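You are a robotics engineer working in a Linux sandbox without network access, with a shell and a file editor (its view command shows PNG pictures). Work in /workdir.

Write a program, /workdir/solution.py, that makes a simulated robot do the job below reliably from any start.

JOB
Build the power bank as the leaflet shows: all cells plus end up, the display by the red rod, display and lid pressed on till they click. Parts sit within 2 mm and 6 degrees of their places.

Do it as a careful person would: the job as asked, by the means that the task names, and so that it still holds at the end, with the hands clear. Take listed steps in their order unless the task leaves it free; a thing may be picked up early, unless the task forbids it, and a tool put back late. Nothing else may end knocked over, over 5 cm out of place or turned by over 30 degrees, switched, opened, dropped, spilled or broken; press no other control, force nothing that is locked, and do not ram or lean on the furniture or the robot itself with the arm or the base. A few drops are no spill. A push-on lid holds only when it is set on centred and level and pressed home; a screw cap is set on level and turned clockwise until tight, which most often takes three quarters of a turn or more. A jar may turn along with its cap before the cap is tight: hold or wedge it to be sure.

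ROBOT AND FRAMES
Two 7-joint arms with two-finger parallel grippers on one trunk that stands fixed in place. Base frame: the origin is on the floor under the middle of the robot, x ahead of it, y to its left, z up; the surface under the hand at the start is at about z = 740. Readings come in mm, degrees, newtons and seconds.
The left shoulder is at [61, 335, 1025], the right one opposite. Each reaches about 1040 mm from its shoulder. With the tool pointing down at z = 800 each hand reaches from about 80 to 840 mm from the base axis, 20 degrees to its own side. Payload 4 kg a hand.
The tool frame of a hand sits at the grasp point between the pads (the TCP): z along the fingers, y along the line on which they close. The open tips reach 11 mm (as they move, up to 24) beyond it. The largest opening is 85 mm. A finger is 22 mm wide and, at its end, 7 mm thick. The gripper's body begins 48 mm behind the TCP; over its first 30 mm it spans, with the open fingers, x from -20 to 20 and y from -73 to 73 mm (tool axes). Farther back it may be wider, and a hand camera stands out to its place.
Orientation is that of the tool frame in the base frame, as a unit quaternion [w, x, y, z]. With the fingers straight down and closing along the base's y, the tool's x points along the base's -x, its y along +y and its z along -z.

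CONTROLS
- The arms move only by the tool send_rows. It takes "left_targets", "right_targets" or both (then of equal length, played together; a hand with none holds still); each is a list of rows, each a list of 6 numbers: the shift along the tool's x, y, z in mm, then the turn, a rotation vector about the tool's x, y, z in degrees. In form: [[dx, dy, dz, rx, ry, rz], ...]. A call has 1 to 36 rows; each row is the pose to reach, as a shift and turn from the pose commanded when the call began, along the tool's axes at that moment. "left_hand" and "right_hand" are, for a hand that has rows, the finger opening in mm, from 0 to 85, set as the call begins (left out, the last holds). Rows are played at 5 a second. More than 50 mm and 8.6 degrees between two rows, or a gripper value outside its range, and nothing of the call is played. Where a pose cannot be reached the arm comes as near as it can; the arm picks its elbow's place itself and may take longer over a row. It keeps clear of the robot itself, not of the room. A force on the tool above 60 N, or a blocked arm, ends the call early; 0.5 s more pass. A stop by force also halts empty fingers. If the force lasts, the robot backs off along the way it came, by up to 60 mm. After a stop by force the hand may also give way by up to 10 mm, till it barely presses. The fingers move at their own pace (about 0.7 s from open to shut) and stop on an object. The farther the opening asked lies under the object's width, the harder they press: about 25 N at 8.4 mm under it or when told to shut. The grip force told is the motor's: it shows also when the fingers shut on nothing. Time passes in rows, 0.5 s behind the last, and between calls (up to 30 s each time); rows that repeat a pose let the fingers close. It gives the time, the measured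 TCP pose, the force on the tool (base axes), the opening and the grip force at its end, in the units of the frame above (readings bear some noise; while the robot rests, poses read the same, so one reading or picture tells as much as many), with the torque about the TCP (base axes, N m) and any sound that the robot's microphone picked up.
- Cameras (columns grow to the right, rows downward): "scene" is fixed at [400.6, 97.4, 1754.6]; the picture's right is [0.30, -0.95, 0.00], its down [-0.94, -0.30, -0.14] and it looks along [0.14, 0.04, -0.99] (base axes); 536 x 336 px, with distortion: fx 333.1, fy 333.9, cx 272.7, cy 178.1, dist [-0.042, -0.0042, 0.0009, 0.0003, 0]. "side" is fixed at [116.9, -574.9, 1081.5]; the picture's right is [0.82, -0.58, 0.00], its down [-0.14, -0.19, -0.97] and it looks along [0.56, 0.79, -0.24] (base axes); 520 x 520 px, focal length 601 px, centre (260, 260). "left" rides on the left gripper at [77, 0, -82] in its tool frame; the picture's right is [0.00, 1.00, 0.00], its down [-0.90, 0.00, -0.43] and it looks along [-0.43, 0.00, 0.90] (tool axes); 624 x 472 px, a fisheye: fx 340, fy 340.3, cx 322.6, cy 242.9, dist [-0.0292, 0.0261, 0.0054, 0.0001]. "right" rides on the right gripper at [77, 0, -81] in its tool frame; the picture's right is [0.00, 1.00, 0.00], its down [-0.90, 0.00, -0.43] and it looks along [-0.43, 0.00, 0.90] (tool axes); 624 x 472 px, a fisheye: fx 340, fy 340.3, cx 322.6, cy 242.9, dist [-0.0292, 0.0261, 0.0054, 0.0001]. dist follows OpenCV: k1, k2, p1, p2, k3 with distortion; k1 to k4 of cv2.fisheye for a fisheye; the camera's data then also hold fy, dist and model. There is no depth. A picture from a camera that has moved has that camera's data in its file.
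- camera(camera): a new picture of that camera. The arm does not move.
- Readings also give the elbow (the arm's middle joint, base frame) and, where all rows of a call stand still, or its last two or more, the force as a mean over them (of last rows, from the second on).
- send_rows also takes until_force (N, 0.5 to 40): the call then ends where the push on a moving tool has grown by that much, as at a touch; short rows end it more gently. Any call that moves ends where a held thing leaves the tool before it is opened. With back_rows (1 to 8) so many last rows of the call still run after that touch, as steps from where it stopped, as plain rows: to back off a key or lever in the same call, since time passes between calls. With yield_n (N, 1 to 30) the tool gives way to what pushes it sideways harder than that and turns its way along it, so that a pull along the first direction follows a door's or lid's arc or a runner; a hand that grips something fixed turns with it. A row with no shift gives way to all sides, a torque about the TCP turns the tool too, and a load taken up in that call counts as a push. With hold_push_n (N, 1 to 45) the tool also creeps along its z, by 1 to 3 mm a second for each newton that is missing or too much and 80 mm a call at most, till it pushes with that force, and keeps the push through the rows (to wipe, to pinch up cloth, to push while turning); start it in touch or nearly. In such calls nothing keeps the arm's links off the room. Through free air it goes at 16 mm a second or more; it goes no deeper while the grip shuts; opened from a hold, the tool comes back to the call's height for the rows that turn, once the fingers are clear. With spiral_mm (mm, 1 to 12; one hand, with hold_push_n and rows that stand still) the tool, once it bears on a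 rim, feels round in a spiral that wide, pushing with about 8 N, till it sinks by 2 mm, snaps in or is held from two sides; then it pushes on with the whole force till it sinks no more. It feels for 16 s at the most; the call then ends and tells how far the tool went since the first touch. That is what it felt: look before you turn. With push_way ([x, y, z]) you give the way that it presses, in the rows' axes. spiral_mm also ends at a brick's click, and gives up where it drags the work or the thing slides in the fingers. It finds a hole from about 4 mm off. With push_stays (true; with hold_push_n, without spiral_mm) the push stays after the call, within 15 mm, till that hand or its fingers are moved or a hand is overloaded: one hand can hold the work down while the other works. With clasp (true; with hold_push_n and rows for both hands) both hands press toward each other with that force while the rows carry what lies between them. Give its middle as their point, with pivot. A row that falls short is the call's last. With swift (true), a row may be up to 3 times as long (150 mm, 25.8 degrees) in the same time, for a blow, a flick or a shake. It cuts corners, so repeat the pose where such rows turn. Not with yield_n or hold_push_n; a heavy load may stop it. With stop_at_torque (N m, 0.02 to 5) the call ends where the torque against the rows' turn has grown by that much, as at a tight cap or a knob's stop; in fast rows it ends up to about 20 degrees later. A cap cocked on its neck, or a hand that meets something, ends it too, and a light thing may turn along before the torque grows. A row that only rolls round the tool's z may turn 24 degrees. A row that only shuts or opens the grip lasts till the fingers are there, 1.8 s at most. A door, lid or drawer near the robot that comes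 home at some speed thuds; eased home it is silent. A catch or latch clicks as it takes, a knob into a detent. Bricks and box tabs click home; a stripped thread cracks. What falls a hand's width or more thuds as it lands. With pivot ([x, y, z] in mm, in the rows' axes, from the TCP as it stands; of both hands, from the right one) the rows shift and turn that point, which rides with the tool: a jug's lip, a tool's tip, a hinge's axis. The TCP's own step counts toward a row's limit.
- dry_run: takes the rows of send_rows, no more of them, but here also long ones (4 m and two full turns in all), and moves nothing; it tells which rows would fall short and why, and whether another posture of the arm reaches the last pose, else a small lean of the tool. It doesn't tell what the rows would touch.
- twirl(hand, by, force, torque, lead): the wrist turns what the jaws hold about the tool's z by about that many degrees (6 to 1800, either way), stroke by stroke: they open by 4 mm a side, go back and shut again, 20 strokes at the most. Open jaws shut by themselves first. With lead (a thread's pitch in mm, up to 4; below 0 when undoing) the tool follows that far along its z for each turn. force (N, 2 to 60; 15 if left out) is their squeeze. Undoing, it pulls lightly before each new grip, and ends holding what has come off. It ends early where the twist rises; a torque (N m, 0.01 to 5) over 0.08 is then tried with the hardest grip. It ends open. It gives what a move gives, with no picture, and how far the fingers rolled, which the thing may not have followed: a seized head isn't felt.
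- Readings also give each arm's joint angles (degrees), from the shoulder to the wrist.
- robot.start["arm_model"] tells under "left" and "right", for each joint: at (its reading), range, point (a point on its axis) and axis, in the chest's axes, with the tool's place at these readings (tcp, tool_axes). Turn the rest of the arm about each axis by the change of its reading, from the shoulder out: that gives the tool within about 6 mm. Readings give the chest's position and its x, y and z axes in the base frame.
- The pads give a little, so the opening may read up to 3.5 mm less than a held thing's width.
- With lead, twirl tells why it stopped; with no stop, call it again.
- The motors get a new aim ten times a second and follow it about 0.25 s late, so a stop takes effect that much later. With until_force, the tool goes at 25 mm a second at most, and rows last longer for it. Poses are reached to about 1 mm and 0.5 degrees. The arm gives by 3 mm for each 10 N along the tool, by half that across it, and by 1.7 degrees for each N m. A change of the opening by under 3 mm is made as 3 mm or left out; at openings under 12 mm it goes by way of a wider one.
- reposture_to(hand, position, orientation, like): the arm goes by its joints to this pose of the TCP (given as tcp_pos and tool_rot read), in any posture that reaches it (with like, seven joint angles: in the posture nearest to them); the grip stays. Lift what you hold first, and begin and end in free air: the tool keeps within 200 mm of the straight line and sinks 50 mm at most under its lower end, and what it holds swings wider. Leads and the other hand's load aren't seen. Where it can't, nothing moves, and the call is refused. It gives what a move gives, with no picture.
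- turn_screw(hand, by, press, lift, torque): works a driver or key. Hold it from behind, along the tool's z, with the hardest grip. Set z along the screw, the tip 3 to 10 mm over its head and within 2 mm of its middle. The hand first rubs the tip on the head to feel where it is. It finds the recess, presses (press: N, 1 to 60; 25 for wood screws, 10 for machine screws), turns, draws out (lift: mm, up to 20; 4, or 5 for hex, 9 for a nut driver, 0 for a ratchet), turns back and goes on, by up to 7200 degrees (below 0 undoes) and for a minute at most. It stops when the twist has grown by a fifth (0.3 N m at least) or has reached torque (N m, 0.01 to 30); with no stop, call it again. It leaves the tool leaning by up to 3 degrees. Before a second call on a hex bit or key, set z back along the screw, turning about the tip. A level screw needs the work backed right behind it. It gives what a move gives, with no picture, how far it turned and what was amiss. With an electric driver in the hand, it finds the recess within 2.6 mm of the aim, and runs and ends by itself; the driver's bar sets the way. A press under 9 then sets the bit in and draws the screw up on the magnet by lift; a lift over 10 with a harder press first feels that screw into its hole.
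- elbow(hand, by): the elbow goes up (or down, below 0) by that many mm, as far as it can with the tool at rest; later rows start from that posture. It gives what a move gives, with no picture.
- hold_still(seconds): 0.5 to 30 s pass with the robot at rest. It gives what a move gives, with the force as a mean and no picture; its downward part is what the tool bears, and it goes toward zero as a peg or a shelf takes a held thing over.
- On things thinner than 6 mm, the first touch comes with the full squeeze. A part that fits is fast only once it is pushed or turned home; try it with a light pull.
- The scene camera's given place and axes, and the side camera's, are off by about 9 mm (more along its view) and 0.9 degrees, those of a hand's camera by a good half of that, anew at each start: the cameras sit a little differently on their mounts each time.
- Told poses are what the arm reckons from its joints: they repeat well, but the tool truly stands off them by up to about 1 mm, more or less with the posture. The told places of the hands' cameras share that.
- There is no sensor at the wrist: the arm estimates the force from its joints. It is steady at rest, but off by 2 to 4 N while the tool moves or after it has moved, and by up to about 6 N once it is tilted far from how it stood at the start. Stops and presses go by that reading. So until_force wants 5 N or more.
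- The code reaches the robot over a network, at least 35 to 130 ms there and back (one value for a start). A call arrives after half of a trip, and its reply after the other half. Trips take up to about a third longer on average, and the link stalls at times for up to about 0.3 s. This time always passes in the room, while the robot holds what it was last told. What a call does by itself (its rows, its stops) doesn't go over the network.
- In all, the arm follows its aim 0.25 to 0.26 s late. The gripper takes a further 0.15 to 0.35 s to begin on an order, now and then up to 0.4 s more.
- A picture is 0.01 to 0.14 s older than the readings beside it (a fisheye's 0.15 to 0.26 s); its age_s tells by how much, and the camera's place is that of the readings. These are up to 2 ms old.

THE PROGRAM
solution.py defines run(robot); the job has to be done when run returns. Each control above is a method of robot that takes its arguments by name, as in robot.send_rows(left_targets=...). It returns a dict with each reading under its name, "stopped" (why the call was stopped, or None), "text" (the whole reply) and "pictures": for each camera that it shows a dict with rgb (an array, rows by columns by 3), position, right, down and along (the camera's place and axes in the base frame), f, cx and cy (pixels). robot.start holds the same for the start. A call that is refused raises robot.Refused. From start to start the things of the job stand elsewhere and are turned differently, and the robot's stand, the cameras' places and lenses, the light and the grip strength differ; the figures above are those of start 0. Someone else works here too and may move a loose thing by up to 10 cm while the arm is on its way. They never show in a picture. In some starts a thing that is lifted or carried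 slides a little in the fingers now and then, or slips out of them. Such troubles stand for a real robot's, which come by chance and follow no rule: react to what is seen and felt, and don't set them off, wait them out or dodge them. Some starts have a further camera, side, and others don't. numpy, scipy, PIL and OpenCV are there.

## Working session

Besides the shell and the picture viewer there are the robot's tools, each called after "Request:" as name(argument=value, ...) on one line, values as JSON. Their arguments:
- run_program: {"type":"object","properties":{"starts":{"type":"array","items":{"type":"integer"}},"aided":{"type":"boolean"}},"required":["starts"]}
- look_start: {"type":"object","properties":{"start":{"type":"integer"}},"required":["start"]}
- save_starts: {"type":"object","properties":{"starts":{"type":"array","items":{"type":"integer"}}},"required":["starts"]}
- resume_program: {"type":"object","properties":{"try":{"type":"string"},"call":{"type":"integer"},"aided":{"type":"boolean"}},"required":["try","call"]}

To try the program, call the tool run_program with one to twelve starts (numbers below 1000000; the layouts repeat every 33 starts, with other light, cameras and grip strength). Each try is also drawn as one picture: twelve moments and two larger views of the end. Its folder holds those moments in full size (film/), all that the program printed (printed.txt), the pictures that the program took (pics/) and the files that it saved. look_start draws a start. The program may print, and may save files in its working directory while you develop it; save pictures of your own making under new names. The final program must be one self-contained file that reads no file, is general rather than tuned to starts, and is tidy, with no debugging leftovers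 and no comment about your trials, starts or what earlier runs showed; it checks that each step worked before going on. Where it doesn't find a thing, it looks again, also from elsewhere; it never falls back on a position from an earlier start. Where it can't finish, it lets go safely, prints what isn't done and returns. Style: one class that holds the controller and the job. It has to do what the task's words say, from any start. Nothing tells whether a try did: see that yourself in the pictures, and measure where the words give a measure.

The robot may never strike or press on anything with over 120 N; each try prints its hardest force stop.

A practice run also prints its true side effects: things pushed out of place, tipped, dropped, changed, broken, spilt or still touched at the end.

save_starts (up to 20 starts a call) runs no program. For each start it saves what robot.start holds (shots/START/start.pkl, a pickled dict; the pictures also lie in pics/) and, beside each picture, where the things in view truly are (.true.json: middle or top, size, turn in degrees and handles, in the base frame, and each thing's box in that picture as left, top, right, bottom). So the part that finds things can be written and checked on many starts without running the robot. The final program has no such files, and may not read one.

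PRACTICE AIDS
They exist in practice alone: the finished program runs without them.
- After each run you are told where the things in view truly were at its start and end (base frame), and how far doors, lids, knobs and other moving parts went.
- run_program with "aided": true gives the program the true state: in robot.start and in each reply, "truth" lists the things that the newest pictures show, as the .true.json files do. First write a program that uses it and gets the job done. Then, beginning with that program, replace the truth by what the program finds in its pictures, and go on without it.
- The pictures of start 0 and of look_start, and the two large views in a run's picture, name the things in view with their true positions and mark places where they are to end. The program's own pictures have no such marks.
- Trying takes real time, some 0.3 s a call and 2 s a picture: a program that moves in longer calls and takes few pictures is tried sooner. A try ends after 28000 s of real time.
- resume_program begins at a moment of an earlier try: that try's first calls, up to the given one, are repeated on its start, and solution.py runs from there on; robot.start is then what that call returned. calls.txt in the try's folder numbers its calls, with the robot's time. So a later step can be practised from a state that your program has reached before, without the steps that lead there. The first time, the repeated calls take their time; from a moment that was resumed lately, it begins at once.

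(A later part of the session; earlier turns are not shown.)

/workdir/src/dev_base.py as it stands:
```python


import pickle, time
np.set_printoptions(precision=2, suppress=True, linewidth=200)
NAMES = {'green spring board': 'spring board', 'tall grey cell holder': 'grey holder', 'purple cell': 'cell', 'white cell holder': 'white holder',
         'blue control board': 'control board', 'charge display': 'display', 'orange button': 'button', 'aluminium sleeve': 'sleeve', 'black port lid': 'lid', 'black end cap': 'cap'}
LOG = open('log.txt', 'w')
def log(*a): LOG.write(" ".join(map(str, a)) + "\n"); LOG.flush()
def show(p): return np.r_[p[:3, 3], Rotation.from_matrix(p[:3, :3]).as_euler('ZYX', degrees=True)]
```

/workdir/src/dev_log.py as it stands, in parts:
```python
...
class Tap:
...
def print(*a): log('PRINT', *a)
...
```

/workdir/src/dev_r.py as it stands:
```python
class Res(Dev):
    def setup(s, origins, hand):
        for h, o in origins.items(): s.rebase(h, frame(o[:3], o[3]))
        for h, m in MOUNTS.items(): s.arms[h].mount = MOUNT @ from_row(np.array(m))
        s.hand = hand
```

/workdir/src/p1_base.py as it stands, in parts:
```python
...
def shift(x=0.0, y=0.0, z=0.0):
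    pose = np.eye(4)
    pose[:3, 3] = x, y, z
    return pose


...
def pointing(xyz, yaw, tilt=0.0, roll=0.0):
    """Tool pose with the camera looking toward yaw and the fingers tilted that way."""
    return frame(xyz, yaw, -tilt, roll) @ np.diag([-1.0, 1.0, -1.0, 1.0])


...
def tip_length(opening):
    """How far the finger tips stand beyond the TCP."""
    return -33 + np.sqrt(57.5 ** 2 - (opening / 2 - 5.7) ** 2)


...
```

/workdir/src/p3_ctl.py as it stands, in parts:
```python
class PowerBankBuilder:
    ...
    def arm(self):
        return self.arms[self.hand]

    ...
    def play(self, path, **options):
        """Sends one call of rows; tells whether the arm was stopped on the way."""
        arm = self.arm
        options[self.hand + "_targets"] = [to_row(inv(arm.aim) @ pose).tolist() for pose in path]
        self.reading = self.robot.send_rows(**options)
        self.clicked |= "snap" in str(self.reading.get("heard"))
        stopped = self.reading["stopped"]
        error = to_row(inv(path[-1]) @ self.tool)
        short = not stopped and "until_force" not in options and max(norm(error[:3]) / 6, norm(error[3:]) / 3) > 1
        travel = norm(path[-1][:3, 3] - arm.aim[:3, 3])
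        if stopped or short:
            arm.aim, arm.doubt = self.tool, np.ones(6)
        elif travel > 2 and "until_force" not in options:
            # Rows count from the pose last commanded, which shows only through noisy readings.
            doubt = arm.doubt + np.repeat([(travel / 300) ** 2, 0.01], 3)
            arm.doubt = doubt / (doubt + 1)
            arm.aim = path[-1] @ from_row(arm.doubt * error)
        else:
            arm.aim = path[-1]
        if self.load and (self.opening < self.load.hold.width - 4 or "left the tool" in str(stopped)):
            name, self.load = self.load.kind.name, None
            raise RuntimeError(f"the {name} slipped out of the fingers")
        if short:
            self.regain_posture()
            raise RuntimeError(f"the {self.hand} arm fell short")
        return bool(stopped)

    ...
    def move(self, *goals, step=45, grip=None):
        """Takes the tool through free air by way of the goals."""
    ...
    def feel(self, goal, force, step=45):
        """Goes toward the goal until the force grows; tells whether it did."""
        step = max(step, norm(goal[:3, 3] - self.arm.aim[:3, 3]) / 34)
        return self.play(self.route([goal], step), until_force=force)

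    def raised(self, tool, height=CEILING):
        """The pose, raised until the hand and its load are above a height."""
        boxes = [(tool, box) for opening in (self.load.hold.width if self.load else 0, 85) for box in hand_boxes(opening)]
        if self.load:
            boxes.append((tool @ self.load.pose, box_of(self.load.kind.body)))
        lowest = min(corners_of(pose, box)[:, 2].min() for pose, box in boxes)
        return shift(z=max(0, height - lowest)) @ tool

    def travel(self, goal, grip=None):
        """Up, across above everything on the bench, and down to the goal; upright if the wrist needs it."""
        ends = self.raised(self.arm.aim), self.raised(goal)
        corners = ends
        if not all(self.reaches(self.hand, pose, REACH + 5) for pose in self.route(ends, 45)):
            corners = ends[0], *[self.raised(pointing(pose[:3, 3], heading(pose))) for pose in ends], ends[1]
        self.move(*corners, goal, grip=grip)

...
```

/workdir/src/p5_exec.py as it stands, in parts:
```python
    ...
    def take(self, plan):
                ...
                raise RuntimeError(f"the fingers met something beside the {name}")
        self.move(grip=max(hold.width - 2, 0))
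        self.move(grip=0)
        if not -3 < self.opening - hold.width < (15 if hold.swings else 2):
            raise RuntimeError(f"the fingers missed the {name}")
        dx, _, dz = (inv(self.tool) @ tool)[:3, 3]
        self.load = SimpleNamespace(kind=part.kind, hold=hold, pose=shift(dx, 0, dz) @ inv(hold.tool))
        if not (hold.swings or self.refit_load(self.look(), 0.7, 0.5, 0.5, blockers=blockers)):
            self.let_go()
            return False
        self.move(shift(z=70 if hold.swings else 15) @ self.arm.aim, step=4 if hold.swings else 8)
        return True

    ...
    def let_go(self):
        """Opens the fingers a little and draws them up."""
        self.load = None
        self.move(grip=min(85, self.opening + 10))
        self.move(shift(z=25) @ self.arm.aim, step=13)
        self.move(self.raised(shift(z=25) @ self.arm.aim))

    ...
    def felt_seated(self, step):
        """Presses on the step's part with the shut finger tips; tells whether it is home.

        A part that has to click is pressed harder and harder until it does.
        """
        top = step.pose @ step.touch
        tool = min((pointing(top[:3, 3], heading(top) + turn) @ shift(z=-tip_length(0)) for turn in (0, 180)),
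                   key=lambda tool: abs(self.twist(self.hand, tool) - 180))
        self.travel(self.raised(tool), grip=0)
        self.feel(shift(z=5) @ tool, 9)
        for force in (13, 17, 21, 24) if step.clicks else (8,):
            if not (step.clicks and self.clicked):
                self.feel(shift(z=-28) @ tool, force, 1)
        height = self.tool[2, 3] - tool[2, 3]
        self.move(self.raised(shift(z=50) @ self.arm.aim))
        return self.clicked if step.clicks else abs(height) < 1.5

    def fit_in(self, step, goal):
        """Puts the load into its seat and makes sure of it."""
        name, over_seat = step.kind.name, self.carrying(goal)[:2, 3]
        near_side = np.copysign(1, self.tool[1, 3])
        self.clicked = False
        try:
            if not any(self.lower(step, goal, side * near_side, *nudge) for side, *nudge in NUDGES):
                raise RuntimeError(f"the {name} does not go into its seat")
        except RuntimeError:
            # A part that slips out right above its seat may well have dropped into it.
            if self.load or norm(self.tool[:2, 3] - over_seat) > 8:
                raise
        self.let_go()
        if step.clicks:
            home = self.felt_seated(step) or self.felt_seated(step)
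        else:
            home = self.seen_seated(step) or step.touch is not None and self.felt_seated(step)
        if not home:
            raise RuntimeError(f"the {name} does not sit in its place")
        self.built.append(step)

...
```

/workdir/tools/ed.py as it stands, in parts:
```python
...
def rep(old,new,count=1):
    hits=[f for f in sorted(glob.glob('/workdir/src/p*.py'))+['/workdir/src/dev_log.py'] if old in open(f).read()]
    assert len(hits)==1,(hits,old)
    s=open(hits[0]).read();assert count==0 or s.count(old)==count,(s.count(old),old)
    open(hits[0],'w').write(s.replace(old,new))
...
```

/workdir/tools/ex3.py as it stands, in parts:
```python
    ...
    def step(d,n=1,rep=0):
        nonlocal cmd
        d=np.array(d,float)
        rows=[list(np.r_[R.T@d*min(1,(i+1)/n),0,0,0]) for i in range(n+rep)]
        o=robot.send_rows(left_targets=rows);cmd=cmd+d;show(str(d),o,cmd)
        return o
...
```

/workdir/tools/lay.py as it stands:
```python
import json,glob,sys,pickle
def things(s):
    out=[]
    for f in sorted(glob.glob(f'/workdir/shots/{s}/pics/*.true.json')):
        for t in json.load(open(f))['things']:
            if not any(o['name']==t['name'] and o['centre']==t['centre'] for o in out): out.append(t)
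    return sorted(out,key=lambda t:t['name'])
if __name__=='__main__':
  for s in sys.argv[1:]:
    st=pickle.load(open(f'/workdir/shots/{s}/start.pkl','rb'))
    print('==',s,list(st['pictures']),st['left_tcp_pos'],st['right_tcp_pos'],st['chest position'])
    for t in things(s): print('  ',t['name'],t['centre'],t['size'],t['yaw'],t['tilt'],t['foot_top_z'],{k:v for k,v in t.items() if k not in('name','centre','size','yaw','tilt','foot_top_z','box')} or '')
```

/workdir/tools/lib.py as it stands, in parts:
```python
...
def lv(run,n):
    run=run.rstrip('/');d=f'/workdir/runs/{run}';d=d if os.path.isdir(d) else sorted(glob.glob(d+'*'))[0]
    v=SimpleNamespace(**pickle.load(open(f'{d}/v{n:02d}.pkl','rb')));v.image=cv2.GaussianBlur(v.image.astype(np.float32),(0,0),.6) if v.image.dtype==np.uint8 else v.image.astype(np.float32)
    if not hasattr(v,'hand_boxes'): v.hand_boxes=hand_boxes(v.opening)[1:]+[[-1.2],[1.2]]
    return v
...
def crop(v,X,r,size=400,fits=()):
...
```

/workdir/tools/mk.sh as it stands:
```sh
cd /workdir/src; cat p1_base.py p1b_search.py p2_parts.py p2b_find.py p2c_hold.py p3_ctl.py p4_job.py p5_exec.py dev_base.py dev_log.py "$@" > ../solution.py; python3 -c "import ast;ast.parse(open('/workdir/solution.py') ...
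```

Request:
resume_program(try="030_start8", call=533, aided=true)

```text
start 8: the program ran to its end; ended at 946 s after 27 calls; force stops 0; side effects: none; picture: runs/034_start8/film.png
truly, at the start (base frame, mm): green spring board middle [680.0, -85.0, 755.0], turned -90.0 degrees; tall grey cell holder middle [600.0, 421.0, 755.0], turned 118.0 degrees; purple cell middle [527.0, 15.0, 778.0], turned 160.0 degrees; purple cell middle [510.0, -85.0, 778.0], turned -90.0 degrees; purple cell middle [546.0, -208.0, 778.0], turned -8.0 degrees; purple cell middle [565.0, -30.0, 778.0], turned -90.0 degrees; purple cell middle [565.0, -85.0, 778.0], turned -90.0 degrees; purple cell middle [565.0, -140.0, 778.0], turned -90.0 degrees; white cell holder middle [729.0, 411.0, 752.0], turned -52.0 degrees; blue control board middle [789.0, -191.0, 752.0], turned 156.0 degrees; orange button middle [630.0, 82.0, 751.0], turned -175.0 degrees; aluminium sleeve middle [408.0, 410.0, 754.0], turned 92.0 degrees; charge display middle [733.0, -115.0, 750.0], turned -90.0 degrees; black port lid middle [517.0, 345.0, 750.0], turned -90.0 degrees; black end cap middle [570.0, 130.0, 795.0], turned -90.0 degrees; green job board middle [625.0, 130.0, 759.0], turned -90.0 degrees
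truly, at the end (base frame, mm): green spring board middle [570.0, 130.0, 763.0], turned -90.0 degrees; tall grey cell holder middle [570.0, 130.0, 771.0], turned 90.0 degrees; purple cell middle [570.0, 161.0, 798.0], turned -125.0 degrees; purple cell middle [570.0, 140.0, 798.0], turned 60.0 degrees; purple cell middle [570.0, 79.0, 798.0], turned 142.0 degrees; purple cell middle [570.0, 99.0, 798.0], turned 99.0 degrees; purple cell middle [570.0, 182.0, 798.0], turned 57.0 degrees; purple cell middle [570.0, 120.0, 798.0], turned 60.0 degrees; white cell holder middle [570.0, 130.0, 827.0], turned -90.0 degrees; blue control board middle [571.0, 130.0, 839.0], turned -90.0 degrees; orange button middle [571.0, 118.0, 844.0], turned -85.0 degrees; aluminium sleeve middle [570.0, 130.0, 801.0], turned -90.0 degrees; charge display middle [571.0, 88.0, 842.0], turned -90.0 degrees; black port lid middle [571.0, 130.0, 845.0], turned -90.0 degrees; black end cap middle [570.0, 130.0, 795.0], turned -90.0 degrees; green job board middle [625.0, 130.0, 759.0], turned -90.0 degrees
```

```bash
cd /workdir; cat runs/034_start8/log.txt | cut -c1-300 | tail -40
```

```text
  mv l call 1 t 906 [  -0.02    0.13  113.45 -179.97] e [-0.    0.    0.55] 6   F [1.2, -0.3, -0.6] o 28.8  load None
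114 113.85000000000014 [1.1, -0.2, -0.7] None
  mv l call 3 t 909 [   0.08    0.13  112.65 -179.97] e [-0.1   0.    0.35] 6   F [0.9, 0.1, -0.1] o 28.8  load None
113 112.85000000000014 [1.1, 0.0, 0.0] None
  mv l call 5 t 911 [   0.18    0.13  112.85 -179.97] e [-0.2  -0.   -0.55] 6   F [1.1, 0.0, 0.1] o 28.8  load None
112.3 112.85000000000014 [0.9, 0.0, 0.1] None
  mv l call 7 t 914 [   0.08    0.13  111.85 -179.97] e [-0.1  -0.   -0.15] 6   F [0.7, -0.4, -0.2] o 28.8  load None
111.7 111.95000000000016 [0.7, -0.6, -0.2] None
  mv l call 9 t 916 [   0.08    0.13  111.95 -179.97] e [-0.09 -0.   -0.75] 6   F [0.6, -0.2, -0.2] o 28.8  load None
111.2 111.95000000000016 [0.7, -0.5, -0.3] None
  mv l call 11 t 918 [   0.18    0.33  111.35 -179.89] e [-0.19  0.2  -0.75] 6   F [0.3, 0.1, 0.2] o 28.8  load None
110.6 111.35000000000014 [0.3, 0.1, 0.4] None
TR [('sleeve', [570.0, 131.0, 801.0], 180, [757.0, 845.0]), ('rt lid', [570.0, 131.0, 845.0], 0, [840.0, 850.0]), ('nd cap', [570.0, 131.0, 795.0], 0, [749.0, 841.0])]
  mv l call 13 t 922 [  -0.02   -0.07  110.75 -179.89] e [ 0.   -0.2  -0.15]    F [0.7, 1.4, 0.2] o 39.2  load None
  mv l call 15 t 924 [  -0.32   -0.07  160.85 -179.89] e [ 0.35 -0.3  -0.27]    F [-0.5, 1.0, -0.8] o 39.2  load None
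TR [('sleeve', [570.0, 131.0, 801.0], 180, [757.0, 845.0]), ('rt lid', [570.0, 131.0, 845.0], 0, [840.0, 849.0]), ('nd cap', [570.0, 131.0, 795.0], 0, [749.0, 841.0])]
  mv l call 17 t 927 [  -7.22    0.52  120.05 -179.89] e [0.22 0.52 0.17] 9   F [1.4, -0.9, 2.4] o 0.0  load None
  mv l call 18 t 929 [  -7.02    0.22  116.45 -179.89] e [  0.02   0.22 -29.23] 7 STOP  F [0.5, 0.1, 3.5] o 0.0  load None
  mv l call 19 t 932 [ -6.92   1.02 116.25 179.79] e [ -0.08   1.02 -29.03] 10 STOP  F [-1.1, 0.3, 4.4] o 0.0  load None
  mv l call 20 t 934 [ -6.72   1.62 116.45 179.79] e [ -0.28   1.62 -29.23] 13 STOP  F [-1.3, -0.1, 3.8] o 0.0 snap load None
  mv l call 21 t 938 [ -6.72   0.72 116.55 179.79] e [ -0.28   0.72 -29.33] 15 STOP  F [-1.1, 0.7, 2.3] o 0.0  load None
  mv l call 22 t 941 [ -7.42  -0.38 116.45 179.79] e [  0.42  -0.38 -29.23] 17 STOP  F [0.0, 0.5, 2.1] o 0.0  load None
  mv l call 23 t 944 [ -6.92   0.72 116.55 179.79] e [ -0.08   0.72 -29.33] 21 STOP  F [-0.7, 0.6, 0.6] o 0.0  load None
  mv l call 24 t 946 [  -7.82    0.31  165.55 -179.73] e [ 0.89 -0.41  1.  ]    F [0.3, 0.7, 0.8] o 84.8  load None
TR [('sleeve', [570.0, 130.0, 801.0], 180, [757.0, 845.0]), ('rt lid', [571.0, 130.0, 845.0], 0, [840.0, 849.0]), ('nd cap', [570.0, 130.0, 795.0], 0, [749.0, 841.0])]
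```

```bash
cd /workdir/tools; export OMP_NUM_THREADS=1 OPENBLAS_NUM_THREADS=1; for r in 030_start8 030_start32 027_start29 020_start12; do echo $r; grep -n "view\|SEATED sleeve\|PLAN 13" ../runs/$r/log.txt | grep -B2 -A1 "SEATED sleeve"; done; python3 - <<'E'
from lib import *
import re
ims=[]
for r in ('030_start8','030_start32','027_start29'):
    L=open(f'/workdir/runs/{r}/log.txt').read()
    k=L.rfind('SEATED sleeve');n=int(re.findall(r'view (\d+)',L[:k])[-1])
    v=lv(r,n);print(r,n,v.camera[:3,3])
    ims.append(crop(v,(0,0,88),190,620))
    k=L.rfind('LOWER lid');n=int(re.findall(r'view (\d+)',L[:k])[-1])
    v=lv(r,n);print(r,n,v.camera[:3,3])
    ims.append(crop(v,(0,0,88),190,620))
cv2.imwrite('/workdir/view/a.png',np.vstack([np.hstack(ims[0::2]),np.hstack(ims[1::2])])[...,::-1])
E
```

```text
030_start8
741:  view 111 t 873
759:  view 112 t 880
765:  SEATED sleeve True
766:PLAN 13 lid call 516 ('lid', 'left', (0, 0, 0, 0), 0, 'cost 0.0', 'direct') 0s
030_start32
865:  view 120 t 976
884:  view 121 t 990
891:  SEATED sleeve True
892:PLAN 13 lid call 575 ('lid', 'left', (0, 0, 0, 0), 0, 'cost 0.1', 'direct') 0s
027_start29
638:  view 92 t 885
651:  view 93 t 900
658:  SEATED sleeve True
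663:PLAN 13 lid call 496 ('lid', 'left', (0, 0, 0, 0), 0, 'cost 0.0', 'direct') 0s
020_start12
562:  view 88 t 749
577:  view 89 t 765
584:  SEATED sleeve True
585:PLAN 13 lid call 434 ('lid', 'left', (0, 0, 0, 0), 0, 'gap 42.8', 'direct') 0s
030_start8 112 [-78.07   4.77 216.29]
030_start8 116 [-76.79 -36.13 202.12]
030_start32 121 [-82.96   0.94 211.18]
030_start32 125 [-82.43 -37.3  208.55]
027_start29 93 [-46.22   0.72 238.02]
027_start29 97 [-75.4  -31.73 211.77]
```

View /workdir/view/a.png

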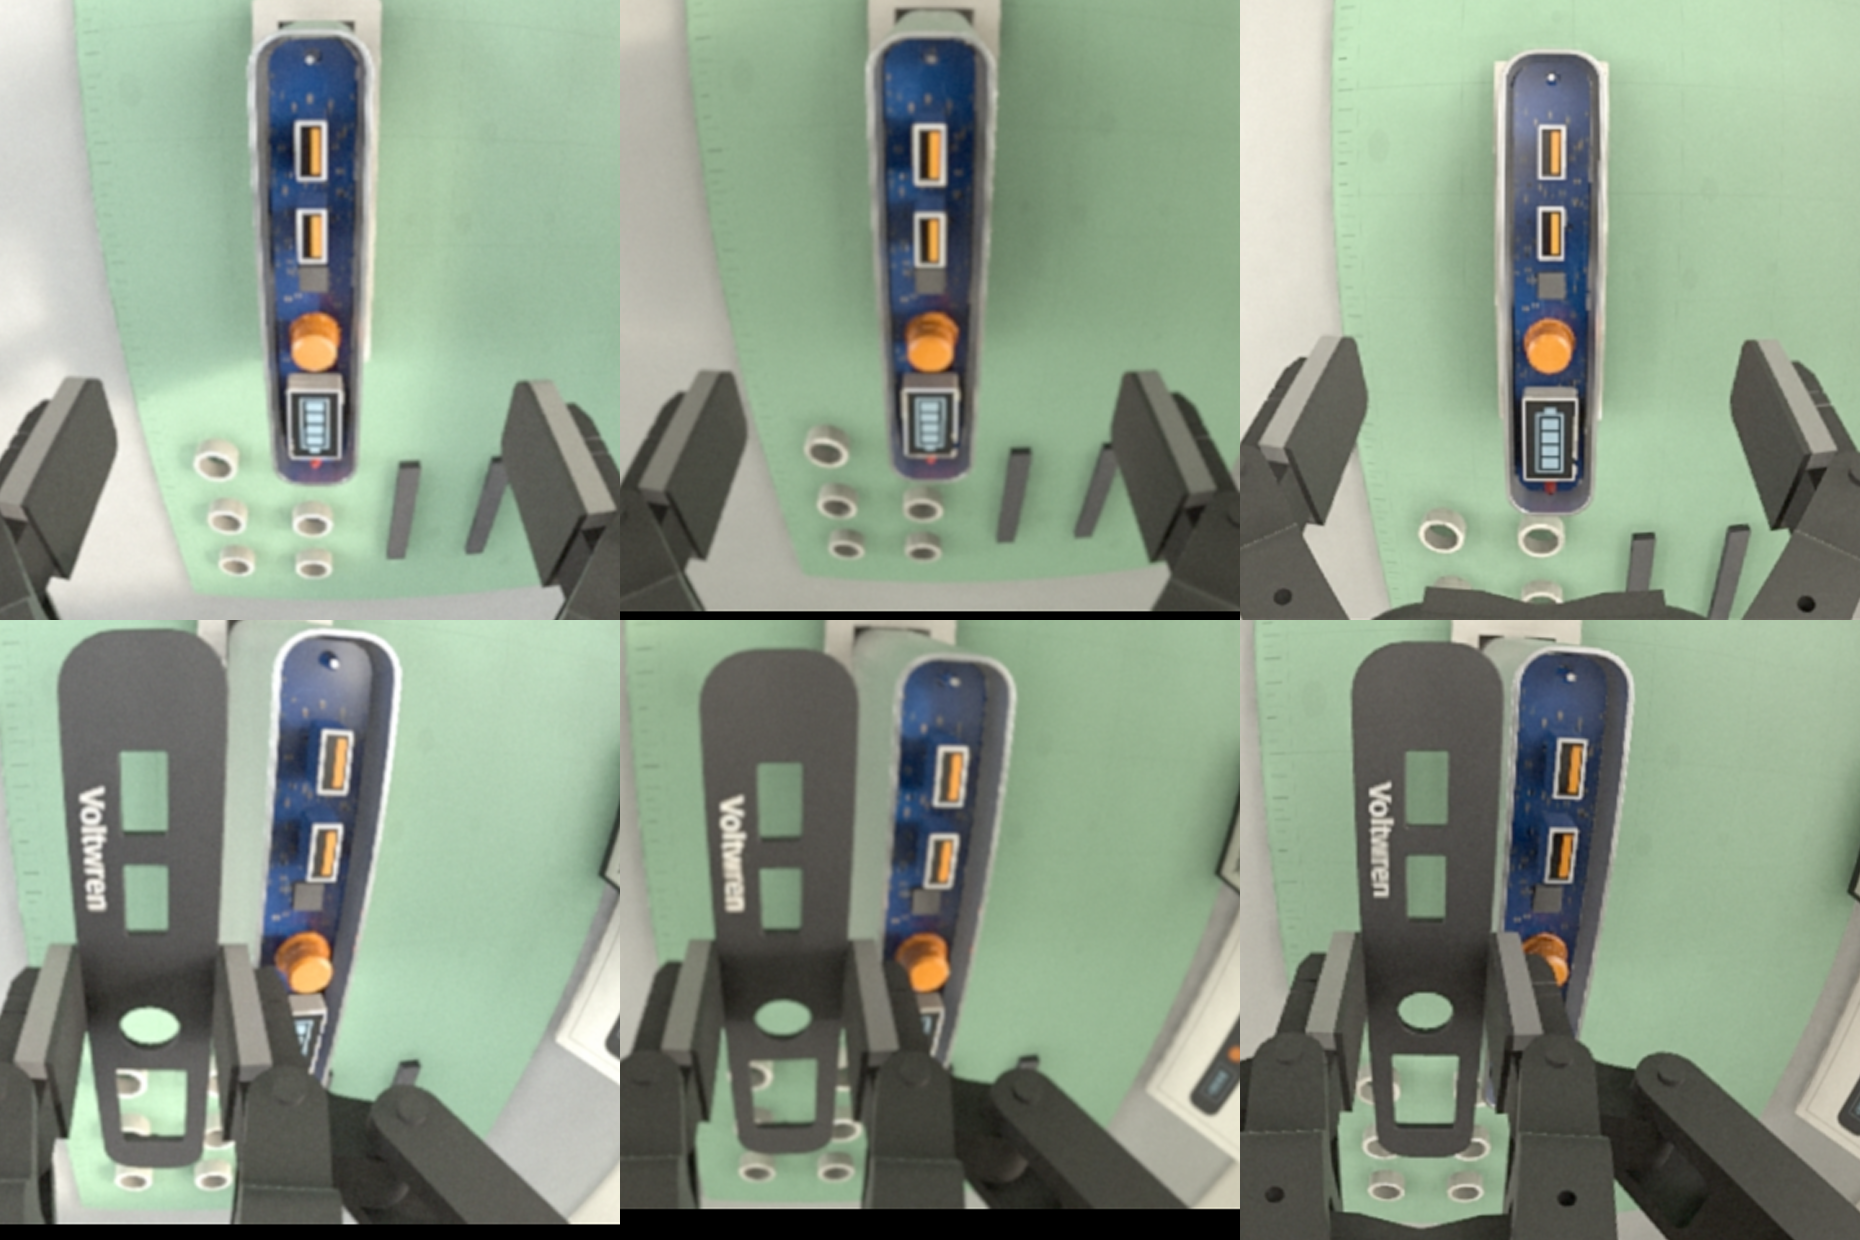

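```bash
cd /workdir; cat > /tmp/r1.py <<'E'
MOUNTS={'left':[4.49,-3.82,7.43,-0.05,0.01,0.1]}
def run(robot):
    s=Res(Tap(robot));s.setup({'left':(570.17,130.48,756.55,-90.11)},'left')
    def T():
        r=s.robot.r.camera(camera='left');log('TR',[(t['name'][-6:],t['centre'],t['tilt'],t['foot_top_z']) for t in r['truth'] if any(k in t['name'] for k in('lid','sleeve','cap'))])
    a=s.arm.aim
    s.feel(shift(z=112.3-a[2,3])@a,6,1.5)
    s.let_go();T()
    tool=pointing((-7,0,91),0)@shift(z=-tip_length(0))
    s.travel(s.raised(tool),grip=0);s.feel(shift(z=5)@tool,9)
    for f in (22,8):
        s.feel(shift(z=-28)@tool,f,1)
    s.move(s.raised(shift(z=50)@s.arm.aim),grip=85);T()
E
bash tools/mk.sh dev_r.py /tmp/r1.py
```

```text
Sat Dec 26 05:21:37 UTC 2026
```

Request:
resume_program(try="030_start8", call=533, aided=true)

```text
start 8: the program ran to its end; ended at 922 s after 11 calls; force stops 0; side effects: none; picture: runs/035_start8/film.png
truly, at the start (base frame, mm): green spring board middle [680.0, -85.0, 755.0], turned -90.0 degrees; tall grey cell holder middle [600.0, 421.0, 755.0], turned 118.0 degrees; purple cell middle [527.0, 15.0, 778.0], turned 160.0 degrees; purple cell middle [510.0, -85.0, 778.0], turned -90.0 degrees; purple cell middle [546.0, -208.0, 778.0], turned -8.0 degrees; purple cell middle [565.0, -30.0, 778.0], turned -90.0 degrees; purple cell middle [565.0, -85.0, 778.0], turned -90.0 degrees; purple cell middle [565.0, -140.0, 778.0], turned -90.0 degrees; white cell holder middle [729.0, 411.0, 752.0], turned -52.0 degrees; blue control board middle [789.0, -191.0, 752.0], turned 156.0 degrees; orange button middle [630.0, 82.0, 751.0], turned -175.0 degrees; aluminium sleeve middle [408.0, 410.0,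 754.0], turned 92.0 degrees; charge display middle [733.0, -115.0, 750.0], turned -90.0 degrees; black port lid middle [517.0, 345.0, 750.0], turned -90.0 degrees; black end cap middle [570.0, 130.0, 795.0], turned -90.0 degrees; green job board middle [625.0, 130.0, 759.0], turned -90.0 degrees
truly, at the end (base frame, mm): blue control board middle [570.0, 131.0, 839.0], turned -90.0 degrees; orange button middle [571.0, 118.0, 844.0], turned -85.0 degrees; aluminium sleeve middle [570.0, 131.0, 801.0], turned -90.0 degrees; charge display middle [570.0, 89.0, 842.0], turned -90.0 degrees; black port lid middle [570.0, 130.0, 843.0], turned -90.0 degrees; black end cap middle [570.0, 130.0, 795.0], turned -90.0 degrees; green job board middle [625.0, 130.0, 759.0], turned -90.0 degrees; power bank leaflet middle [900.0, 169.0, 873.0], turned -91.0 degrees
```

```bash
cd /workdir; cat $(ls -d runs/*_start8 | tail -1)/log.txt | cut -c1-300 | tail -40
```

```text
  mv l call 1 t 906 [   0.08    0.23  112.15 -179.97] e [-0.1   0.1   0.15] 6   F [1.2, -0.3, 0.6] o 28.8  load None
  mv l call 2 t 908 [   0.08    0.23  112.25 -179.97] e [-0.1   0.1   0.05]    F [1.0, -0.4, 0.7] o 39.2  load None
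  mv l call 4 t 910 [  -0.02    0.43  162.75 -179.89] e [-0.15  0.05 -0.18]    F [0.6, 0.3, 0.4] o 39.2  load None
TR [('sleeve', [570.0, 131.0, 801.0], 180, [757.0, 845.0]), ('rt lid', [570.0, 131.0, 845.0], 0, [840.0, 849.0]), ('nd cap', [570.0, 131.0, 795.0], 0, [749.0, 841.0])]
  mv l call 6 t 913 [ -7.42   0.02 119.45 179.95] e [0.42 0.02 0.77] 9   F [-0.4, -1.0, 0.3] o 0.0  load None
  mv l call 7 t 918 [ -6.62   1.42 115.15 179.95] e [ -0.38   1.42 -27.93] 22 STOP  F [-0.2, -0.1, 1.6] o 0.0 snap load None
  mv l call 8 t 920 [ -6.72   1.22 115.15 179.95] e [ -0.28   1.22 -27.93] 8 STOP  F [-0.7, 0.2, 0.7] o 0.0  load None
TR [('sleeve', [570.0, 131.0, 801.0], 180, [757.0, 845.0]), ('rt lid', [570.0, 130.0, 843.0], 0, [839.0, 848.0]), ('nd cap', [570.0, 130.0, 795.0], 0, [749.0, 841.0])]
```

```bash
cd /workdir; cat tools/ed.py; cat > /tmp/e1.py <<'E'
import sys; sys.path.insert(0,'/workdir/tools')
from ed import *
rep('p5_exec.py','''        A part that has to click is pressed harder and harder until it does.
''','''        A part that has to click gets one firm push right through its catch, and a harder one if need be.
''')
rep('p5_exec.py','''        for force in (13, 17, 21, 24) if step.clicks else (8,):
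            if not (step.clicks and self.clicked):
                self.feel(shift(z=-28) @ tool, force, 1)
''','''        for force in (22, 24) if step.clicks else (8,):
            self.feel(shift(z=-28) @ tool, force, 1)
            if self.clicked:
                break
''')
rep('p5_exec.py','''        self.let_go()
        if step.clicks:
''','''        if step.clicks:
            self.move(shift(z=1.2) @ self.tool)
        self.let_go()
        if step.clicks:
''')
E
python3 /tmp/e1.py; for f in runs/*/log.txt; do n=$(grep -c "^PLAN" $f); s=$(grep -c "slipped out" $f); [ $n -gt 0 ] && echo "$f plans $n slips $s $(grep 'slipped out' $f | sed 's/PRINT Setback: the//;s/slipped out of the fingers//' | tr '\n' ' ')"; done
```

```text
import glob
def rep(old,new,count=1):
    hits=[f for f in sorted(glob.glob('/workdir/src/p*.py'))+['/workdir/src/dev_log.py'] if old in open(f).read()]
    assert len(hits)==1,(hits,old)
    s=open(hits[0]).read();assert count==0 or s.count(old)==count,(s.count(old),old)
    open(hits[0],'w').write(s.replace(old,new))
def block(first,last,new):
    """replace from first up to (not including) last; last=None: to the end of file"""
    hits=[f for f in sorted(glob.glob('/workdir/src/p*.py')) if first in open(f).read()]
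    assert len(hits)==1,(hits,first)
    s=open(hits[0]).read();a=s.index(first);b=s.index(last,a+1) if last else len(s)
    open(hits[0],'w').write(s[:a]+new+s[b:])
runs/019_start0/log.txt plans 17 slips 0 
runs/020_start10/log.txt plans 11 slips 0 
runs/020_start12/log.txt plans 19 slips 0 
runs/020_start13/log.txt plans 2 slips 0 
runs/020_start15/log.txt plans 4 slips 0 
runs/020_start24/log.txt plans 4 slips 1  spring board  
runs/020_start26/log.txt plans 18 slips 0 
runs/020_start3/log.txt plans 4 slips 0 
runs/020_start6/log.txt plans 4 slips 0 
runs/020_start7/log.txt plans 4 slips 0 
runs/020_start9/log.txt plans 4 slips 1  spring board  
runs/021_start10/log.txt plans 9 slips 0 
runs/022_start13/log.txt plans 17 slips 0 
runs/022_start2/log.txt plans 21 slips 0 
runs/027_start1/log.txt plans 22 slips 1  grey holder  
runs/027_start29/log.txt plans 18 slips 0 
runs/027_start32/log.txt plans 21 slips 0 
runs/027_start8/log.txt plans 17 slips 2  grey holder   white holder  
runs/029_start1/log.txt plans 4 slips 0 
runs/029_start103/log.txt plans 4 slips 0 
runs/029_start32/log.txt plans 4 slips 0 
runs/029_start8/log.txt plans 4 slips 0 
runs/030_start1/log.txt plans 19 slips 1  control board  
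runs/030_start103/log.txt plans 17 slips 1  cell  
runs/030_start32/log.txt plans 21 slips 0 
runs/030_start8/log.txt plans 16 slips 2  cell   sleeve  Traceback (most recent call last):
  File "/tmp/e1.py", line 3, in <module>
    rep('p5_exec.py','''        A part that has to click is pressed harder and harder until it does.
    ~~~^^^^^^^^^^^^^^^^^^^^^^^^^^^^^^^^^^^^^^^^^^^^^^^^^^^^^^^^^^^^^^^^^^^^^^^^^^^^^^^^^^^^^^^^^^^^^
    ''','''        A part that has to click gets one firm push right through its catch, and a harder one if need be.
    ^^^^^^^^^^^^^^^^^^^^^^^^^^^^^^^^^^^^^^^^^^^^^^^^^^^^^^^^^^^^^^^^^^^^^^^^^^^^^^^^^^^^^^^^^^^^^^^^^^^^^^^^^^^^^^^^
    ''')
    ^^^^
  File "/workdir/tools/ed.py", line 4, in rep
    assert len(hits)==1,(hits,old)
           ^^^^^^^^^^^^
AssertionError: ([], 'p5_exec.py')
```

```bash
cd /workdir; sed -i "s/rep('p5_exec.py',/rep(/" /tmp/e1.py; python3 /tmp/e1.py; for f in runs/027_start1 runs/027_start8 runs/030_start1 runs/030_start103 runs/030_start8 runs/020_start24 runs/020_start9; do echo == $f; grep -B3 "slipped out" $f/log.txt | grep -v "^    fit" | cut -c1-330; done; awk '/control board slipped/{f=1} f' runs/030_start1/log.txt | grep -v "^    fit" | cut -c1-200 | head -50
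```

```text
== runs/027_start1
  HAND grey holder [-0.19 -0.01  0.05 -0.03  0.06 -0.21] 
  mv l call 130 t 250 [-178.34   83.84   33.32   11.55] e [0.92 0.02 0.06]  STOP stopped in row 3 (left hand): the held thing left the tool; the commanded pose is now the measured one F [0.2, 0.1, -0.8] o 14.1  load None
PRINT Setback: the grey holder slipped out of the fingers
== runs/027_start8
  HAND grey holder [-0.16  0.02  0.18  0.08 -0.08  0.04] 
  mv l call 104 t 200 [-291.45   30.4    34.34 -152.43] e [ 0.25  0.91 -0.88]    F [-0.5, 0.6, -0.9] o 24.0  load [-291.25   30.49    4.89   27.6     0.02    0.03]
  mv l call 105 t 202 [-113.16  -10.25  135.14 -169.46] e [112.96  25.04 -12.57]  STOP stopped in row 8 (left hand): the held thing left the tool; the commanded pose is now the measured one F [1.6, 0.1, 0.2] o 0.0 thud load None
PRINT Setback: the grey holder slipped out of the fingers
--
  HAND white holder [ 0.15  0.01  0.21  0.   -0.07 -0.06] 
  mv l call 354 t 651 [-253.33  140.19  134.44 -145.55] e [252.82 174.05 -13.49]  STOP stopped in row 4 (left hand): the held thing left the tool; the commanded pose is now the measured one F [-0.3, 2.3, 1.2] o 0.0  load None
PRINT Setback: the white holder slipped out of the fingers
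== runs/030_start1
  HAND control board [ 0.02 -0.16  0.22 -0.08 -0.18 -0.25] 
  mv l call 425 t 771 [-30.15  62.9  138.69  78.91] e [  3.21 -24.58 -17.58]  STOP stopped in row 6 (left hand): the held thing left the tool; the commanded pose is now the measured one F [1.0, -0.3, 0.5] o 0.0  load None
PRINT Setback: the control board slipped out of the fingers
== runs/030_start103
  HAND cell [ 0.29 -0.26  0.08 -0.27  0.11  0.  ] 
  mv l call 246 t 403 [271.14  -4.94  71.69  29.98] e [ 0.77  0.55 -0.84]    F [-0.5, -1.6, -1.6] o 18.0  load [ 270.93   -4.9     5.23 -150.02    0.17   -0.17]
  mv l call 247 t 406 [194.14 -20.11 176.49  77.69] e [-163.34   32.33  -16.56]  STOP stopped in row 10 (left hand): the held thing left the tool; the commanded pose is now the measured one F [-1.8, -1.2, -0.3] o 0.0 thud load None
PRINT Setback: the cell slipped out of the fingers
== runs/030_start8
  HAND cell [-0.02 -0.21  0.01 -0.41  0.06  0.  ] 
  mv l call 197 t 344 [ 11.07 -46.45 175.25 160.57] e [-21.56   6.24 -16.43]  STOP stopped in row 20 (left hand): the held thing left the tool; the commanded pose is now the measured one F [-0.5, -0.5, 0.1] o 0.0 thud load None
PRINT Setback: the cell slipped out of the fingers
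--
  HAND sleeve [ 0.58  0.46 -2.58  0.3  -0.06 -0.14] 
  mv l call 447 t 775 [  -1.64  114.63  214.15 -179.81] e [ 0.14  0.7  -0.27]    F [-0.7, 0.1, -1.3] o 1.6  load [  0.28 100.66 110.28   0.05  -0.23  -0.03]
  mv l call 448 t 778 [  -1.34  114.83  151.15 -179.81] e [ -0.1    0.66 -47.77] 9 STOP  F [0.8, 0.3, 2.7] o 0.0  load None
PRINT Setback: the sleeve slipped out of the fingers
== runs/020_start24
  mv r call 138 t 290 [   6.43    0.35  116.1  -179.59] e [-0.25  0.56 -0.07]    F [-0.2, -0.9, 0.2] o 22.1  load [ 0.17  0.38 92.94  0.18 -0.04 -0.03]
  mv r call 139 t 294 [   6.33   -0.35   81.2  -179.59] e [ 12.67  -0.13 -48.78] 6 STOP  F [0.5, -0.8, 0.1] o 0.0  load None
PRINT Setback: the spring board slipped out of the fingers
== runs/020_start9
  mv l call 76 t 151 [   7.93   -0.36  117.64 -179.78] e [-0.22 -0.05  0.57]    F [1.0, 0.3, 1.0] o 22.0  load [ 0.04 -0.24 92.36 -0.12 -0.13  0.09]
  mv l call 77 t 156 [   8.03   -0.36   58.64 -179.8 ] e [  8.01  -0.04 -24.41] 6 STOP  F [0.2, -0.3, 1.6] o 0.0  load None
PRINT Setback: the spring board slipped out of the fingers
PRINT Setback: the control board slipped out of the fingers
  mv l call 426 t 773 [-29.85  62.7  138.89  79.03] e [-0.14  0.33 -0.2 ]    F [0.4, 0.1, 1.9] o 9.9  load None
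  mv l call 428 t 775 [-29.95  62.9  189.09  79.03] e [ 0.06  0.3  -0.5 ]    F [0.3, -0.2, -0.5] o 9.9  load None
  view 89 t 779
      T control board [-28.32  85.9    1.79] 96.0 5
  view 90 t 782
  view 91 t 786
  view 92 t 789
  view 93 t 797
  view 94 t 801
  view 95 t 804
  view 96 t 807
STOCK 25s
    button True [ 39.69 133.01 -10.57  -0.     0.01  -0.02] sc 0.60 st 0.00 m 1.30
    sleeve True [-260.25  135.53  -11.67   45.08   -0.15    0.05] sc 0.44 st 0.02 m 1.24
    control board True [-27.83  84.88 -10.11  96.7    0.01  -0.15] sc 0.53 st 0.00 m 1.10
    lid True [-219.84  -94.57  -11.05 -129.76    0.03   -0.08] sc 0.59 st 0.03 m 1.09
    display True [269.12 200.19 -10.39 131.61   0.     0.07] sc 0.64 st 0.01 m 1.03
PLAN 9 control board call 453 ('control board', 'left', (0, 0, 0, 180), 0, 'cost 0.5', 'direct') 0s
  view 97 t 840
  REVIEW control board True [-28.75  84.88 -10.52  95.68   0.05   0.01] sc 0.67 st 0.01
  mv l call 458 t 841 [-25.82  52.31 134.89  95.78] e [ 0.28 -0.32 -0.66]    F [1.2, 0.2, 2.0] o 21.1  load None
  mv l call 459 t 846 [-25.82  52.11  37.19  95.78] e [ 0.08 -0.34 -0.14] 9   F [1.3, -1.2, 0.1] o 21.1  load None
  view 98 t 847
  mv l call 462 t 849 [-25.73  52.41  23.49  95.78] e [ 0.36 -0.21 -5.72] 9 STOP  F [-0.3, 1.6, 3.3] o 21.1  load None
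PRINT Setback: the fingers met something beside the control board
  mv l call 463 t 850 [-25.63  52.41  23.39  95.78] e [-0.01  0.1   0.1 ]    F [-0.2, 1.4, 1.9] o 31.2  load None
  view 99 t 856
  view 100 t 859
  view 101 t 863
  view 102 t 866
  mv r call 479 t 872 [123.32  94.54 201.3  119.36] e [0.67 0.35 1.22]    F [0.0, 0.3, 1.0] o 85.1  load None
  view 103 t 874
  view 104 t 877
  view 105 t 880
  view 106 t 884
STOCK 22s
    sleeve True [-260.32  135.49  -11.88   45.08   -0.15    0.07] sc 0.44 st 0.02 m 1.24
    button True [ 39.66 133.43 -10.58  -0.     0.    -0.02] sc 0.55 st 0.00 m 1.23
    lid True [-219.88  -94.53  -11.42 -129.76    0.     -0.16] sc 0.63 st 0.03 m 1.13
    control board True [-27.75  85.   -10.09  96.67   0.    -0.09] sc 0.52 st 0.00 m 1.10
    display True [269.23 200.23 -10.27 131.71  -0.01   0.06] sc 0.64 st 0.01 m 1.03
PLAN 9 control board call 490 ('control board', 'left', (0, 0, 0, 180), 0, 'cost 0.5', 'direct') 0s
  view 107 t 913
  REVIEW control board True [-28.67  84.96 -10.51  95.74   0.05  -0.04] sc 0.67 st 0.01
  mv l call 495 t 914 [-25.23  52.41 134.19  95.78] e [0.24 0.19 0.04]    F [0.8, -1.7, -0.6] o 21.6  load None
  mv l call 496 t 919 [-24.93  52.51  36.79  95.78] e [0.31 0.5  0.28] 9   F [-0.1, -0.1, 0.0] o 21.6  load None
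  view 108 t 920
  mv l call 499 t 921 [-25.13  53.21  21.89  95.78] e [ 1.02  0.37 -4.11] 9   F [-0.2, -0.3, 6.9] o 22.0  load None
  mv l call 500 t 923 [-25.23  53.41  21.89  95.78] e [ 1.23  0.29 -4.11]    F [0.3, -0.8, 6.6] o 22.0  load None
```

```bash
cd /workdir; cat tools/pl.py tools/lay.py tools/k.sh; awk '/cell slipped/{f=1} f' runs/030_start103/log.txt | grep -v "^    fit\|view\|mv" | cut -c1-200 | head -40
```

```text
from lib import *
KIND={s.kind.name:s.kind for s in STEPS}
FLIP=int(os.environ.get('FLIP',0))
def world(s):
    st=pickle.load(open(f'/workdir/shots/{s}/start.pkl','rb'))
    B=PowerBankBuilder(SimpleNamespace(start=st));T=things(s)
    c=[t for t in T if t['name']=='black end cap'][0]['centre'];J=frame((*c[:2],756.5),-90)
    for h in B.arms: B.rebase(h,J)
    for t in T:
        if t['name'] in NAMES:
            k=KIND[NAMES[t['name']]];rest=k.rests[1 if t['tilt']>60 else 0];h=(13.3 if k is CONTROL_BOARD else k.body.high)
            G=[g for g in settled(inv(J)@frame(t['centre'],t['yaw']),rest.foot)]
            g=min(G,key=lambda g:abs(lean(g)-(t['tilt'] if rest.upright else 0))+abs(apply(J@g@rest.pose,(0,0,h/2))[2]-t['centre'][2]))
            B.loose.append(SimpleNamespace(kind=k,rest=rest,pose=g@frame(yaw=FLIP*(not rest.upright))@rest.pose,spot=g@frame(yaw=FLIP*(not rest.upright)),t=t,views=[]))
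            if rest.upright and abs(lean(g)-t['tilt'])>2.5: print('  settle',s,k.name,t['tilt'],[round(lean(g),1) for g in G])
    return B
def d(p):
    if p.hold.swings: return '*'+p.hand[0]+str(p.hold.name)
    n,o,t,y=p.hold.name;r=p.hold.roll
    return ('*' if p.moved else '')+p.hand[0]+"'"*n+(f"t{t}" if t else '')+(f"o{o}" if o else '')+(f"r{r}" if r else '')
if __name__=='__main__':
  for s in map(int,sys.argv[1:]):
    B=world(s);out=[];t0=time.time()
    for step in STEPS:
        txt=''
        for k in range(4):
            q=B.choose(step)
            if not q: txt+='NONE:'+step.kind.name;p=[p for p in B.loose if p.kind is step.kind][0];break
            p=q.part;B.hand=q.hand;txt+=('' if p.kind is step.kind else p.kind.name)+d(q)
            if not q.moved: break
            vars(p).update(vars(q.moved));txt+='>'
        out.append(txt);B.loose=[o for o in B.loose if o is not p];B.built.append(step)
    print(s,' '.join(out[:2]),'|',' '.join(out[2:8]),'|',' '.join(out[8:]),f'{time.time()-t0:.0f}s',flush=True)
import json,glob,sys,pickle
def things(s):
    out=[]
    for f in sorted(glob.glob(f'/workdir/shots/{s}/pics/*.true.json')):
        for t in json.load(open(f))['things']:
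            if not any(o['name']==t['name'] and o['centre']==t['centre'] for o in out): out.append(t)
    return sorted(out,key=lambda t:t['name'])
if __name__=='__main__':
  for s in sys.argv[1:]:
    st=pickle.load(open(f'/workdir/shots/{s}/start.pkl','rb'))
    print('==',s,list(st['pictures']),st['left_tcp_pos'],st['right_tcp_pos'],st['chest position'])
    for t in things(s): print('  ',t['name'],t['centre'],t['size'],t['yaw'],t['tilt'],t['foot_top_z'],{k:v for k,v in t.items() if k not in('name','centre','size','yaw','tilt','foot_top_z','box')} or '')
# key lines of a run: k.sh 019_start0 [from-pattern] [to-pattern]
grep -E "^(PLAN|PRINT|STOCK|CAL|Traceback|[A-Za-z]*Error)|STOP|LOWER|SEATED.*False|FELT.*False|UNSEEN|REVIEW.*False|SHORT|snap|thud|HEARD" /workdir/runs/$1/log.txt | grep -v "LOWER.*0, 0) True" | cut -c1-${2:-190}
PRINT Setback: the cell slipped out of the fingers
      T cell [236.83 -39.12  -0.91] 1.0 90
STOCK 29s
    sleeve True [-199.97  158.59  -11.04   25.57    0.01   -0.12] sc 0.75 st 0.00 m 1.55
    control board True [ 35.17 130.77 -11.21 176.52   0.22   0.05] sc 0.81 st 0.02 m 1.49
    white holder True [-215.      9.66  -10.51    0.04   -0.02   -0.15] sc 0.79 st 0.02 m 1.47
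    lid True [-280.17  -95.33  -10.9    68.68    0.03   -0.55] sc 0.71 st 0.00 m 1.37
    button True [ 19.71  70.12 -10.49   0.    -0.     0.01] sc 0.53 st 0.02 m 1.09
    display True [244.92 162.89 -10.57   0.63   0.01  -0.03] sc 0.56 st 0.02 m 0.91
    cell False [236.72 -71.76  -1.6  -90.73  89.91 178.66] sc 0.66 st 0.03 m 1.38
    cell False [ 170.67 -172.11   -7.73  -85.74   89.92 -177.78] sc 0.57 st 0.01 m 1.21
PLAN 6 cell call 275 ('cell', 'right', (0, 0, -60, 0), 0, 'cost 17.2', ('detour', array([-90. , 100. , -10.5,   0. ,   0. ,   0. ]))) 6s
  REVIEW cell True [ 170.72 -171.81   -7.45   92.04   89.99    0.01] sc 0.64 st 0.03
  HAND cell [ 0.15 -0.49  0.04 -0.34 -0.18  0.02] 
      T cell [-90.47  99.58 141.71] -56.0 178
  HAND cell [-2.1   0.1  -0.78  0.18  1.96  0.  ] 
PLAN 6 cell call 298 ('cell', 'left', (0, 0, 0, 0), 0, 'cost 0.5', 'direct') 0s
      T cell [-89.11  99.01  22.09] -56.0 180
  REVIEW cell True [ -90.08   99.25   54.41   -0.     -0.08 -179.84] sc 0.81 st 0.04
PLAN 6 cell call 302 ('cell', 'left', (1, 3, -60, 0), 0, 'cost 25.0', ('detour', array([-180. ,  -72. ,  -10.5,  180. ,    0. ,    0. ]))) 30s
  REVIEW cell True [235.81  -6.55  -1.59  90.91  89.87 180.  ] sc 0.80 st 0.01
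PLAN 6 cell call 305 ('cell', 'left', (1, 3, -135, 0), 0, 'cost 67.7', ('detour', array([-212.5,  -72. ,   -1.4,  180. ,  -90. ,    0. ]))) 29s
  REVIEW cell True [ -90.54   99.27   54.39    0.      0.08 -179.94] sc 0.81 st 0.02
  HAND cell [ 0.29  0.09 -0.32  0.33  0.05  0.02] 
      T cell [-180.18  -71.96  119.09] -90.0 90
  HAND cell [-0.1   0.1  -0.04  0.1   0.2  -0.01] 
PLAN 6 cell call 328 ('cell', 'left', (0, 0, -60, 0), 0, 'cost 16.7', ('detour', array([-90. , 100. , -10.5,   0. ,   0. ,   0. ]))) 8s
      T cell [-179.18  -71.96   -0.91] -90.0 90
  REVIEW cell True [-212.31  -71.99   -1.4  -179.96   89.99  179.95] sc 0.74 st 0.01
  HAND cell [ 0.39 -0.45 -0.14 -0.4  -0.06  0.01] 
  HAND cell [-0.09 -0.08  0.21 -0.11  0.13 -0.  ] 
PLAN 6 cell call 351 ('cell', 'left', (0, 0, 0, 0), 0, 'cost 0.0', 'direct') 0s
  REVIEW cell True [-90.18 100.2  -10.53  -0.     0.07  -0.02] sc 0.70 st 0.04
  HAND cell [ 0.09  0.14  0.    0.26  0.21 -0.  ] 
      T cell [ 31.87  51.96 126.09] 57.0 0
  HAND cell [ 0.24 -0.   -0.5  -0.05 -0.16  0.  ] 
  LOWER cell (np.float64(1.0), 0, 0) True
      T cell [30.85 -0.04 42.09] 57.0 0
  SEATED cell True
PLAN 7 cell call 376 None 8s
```

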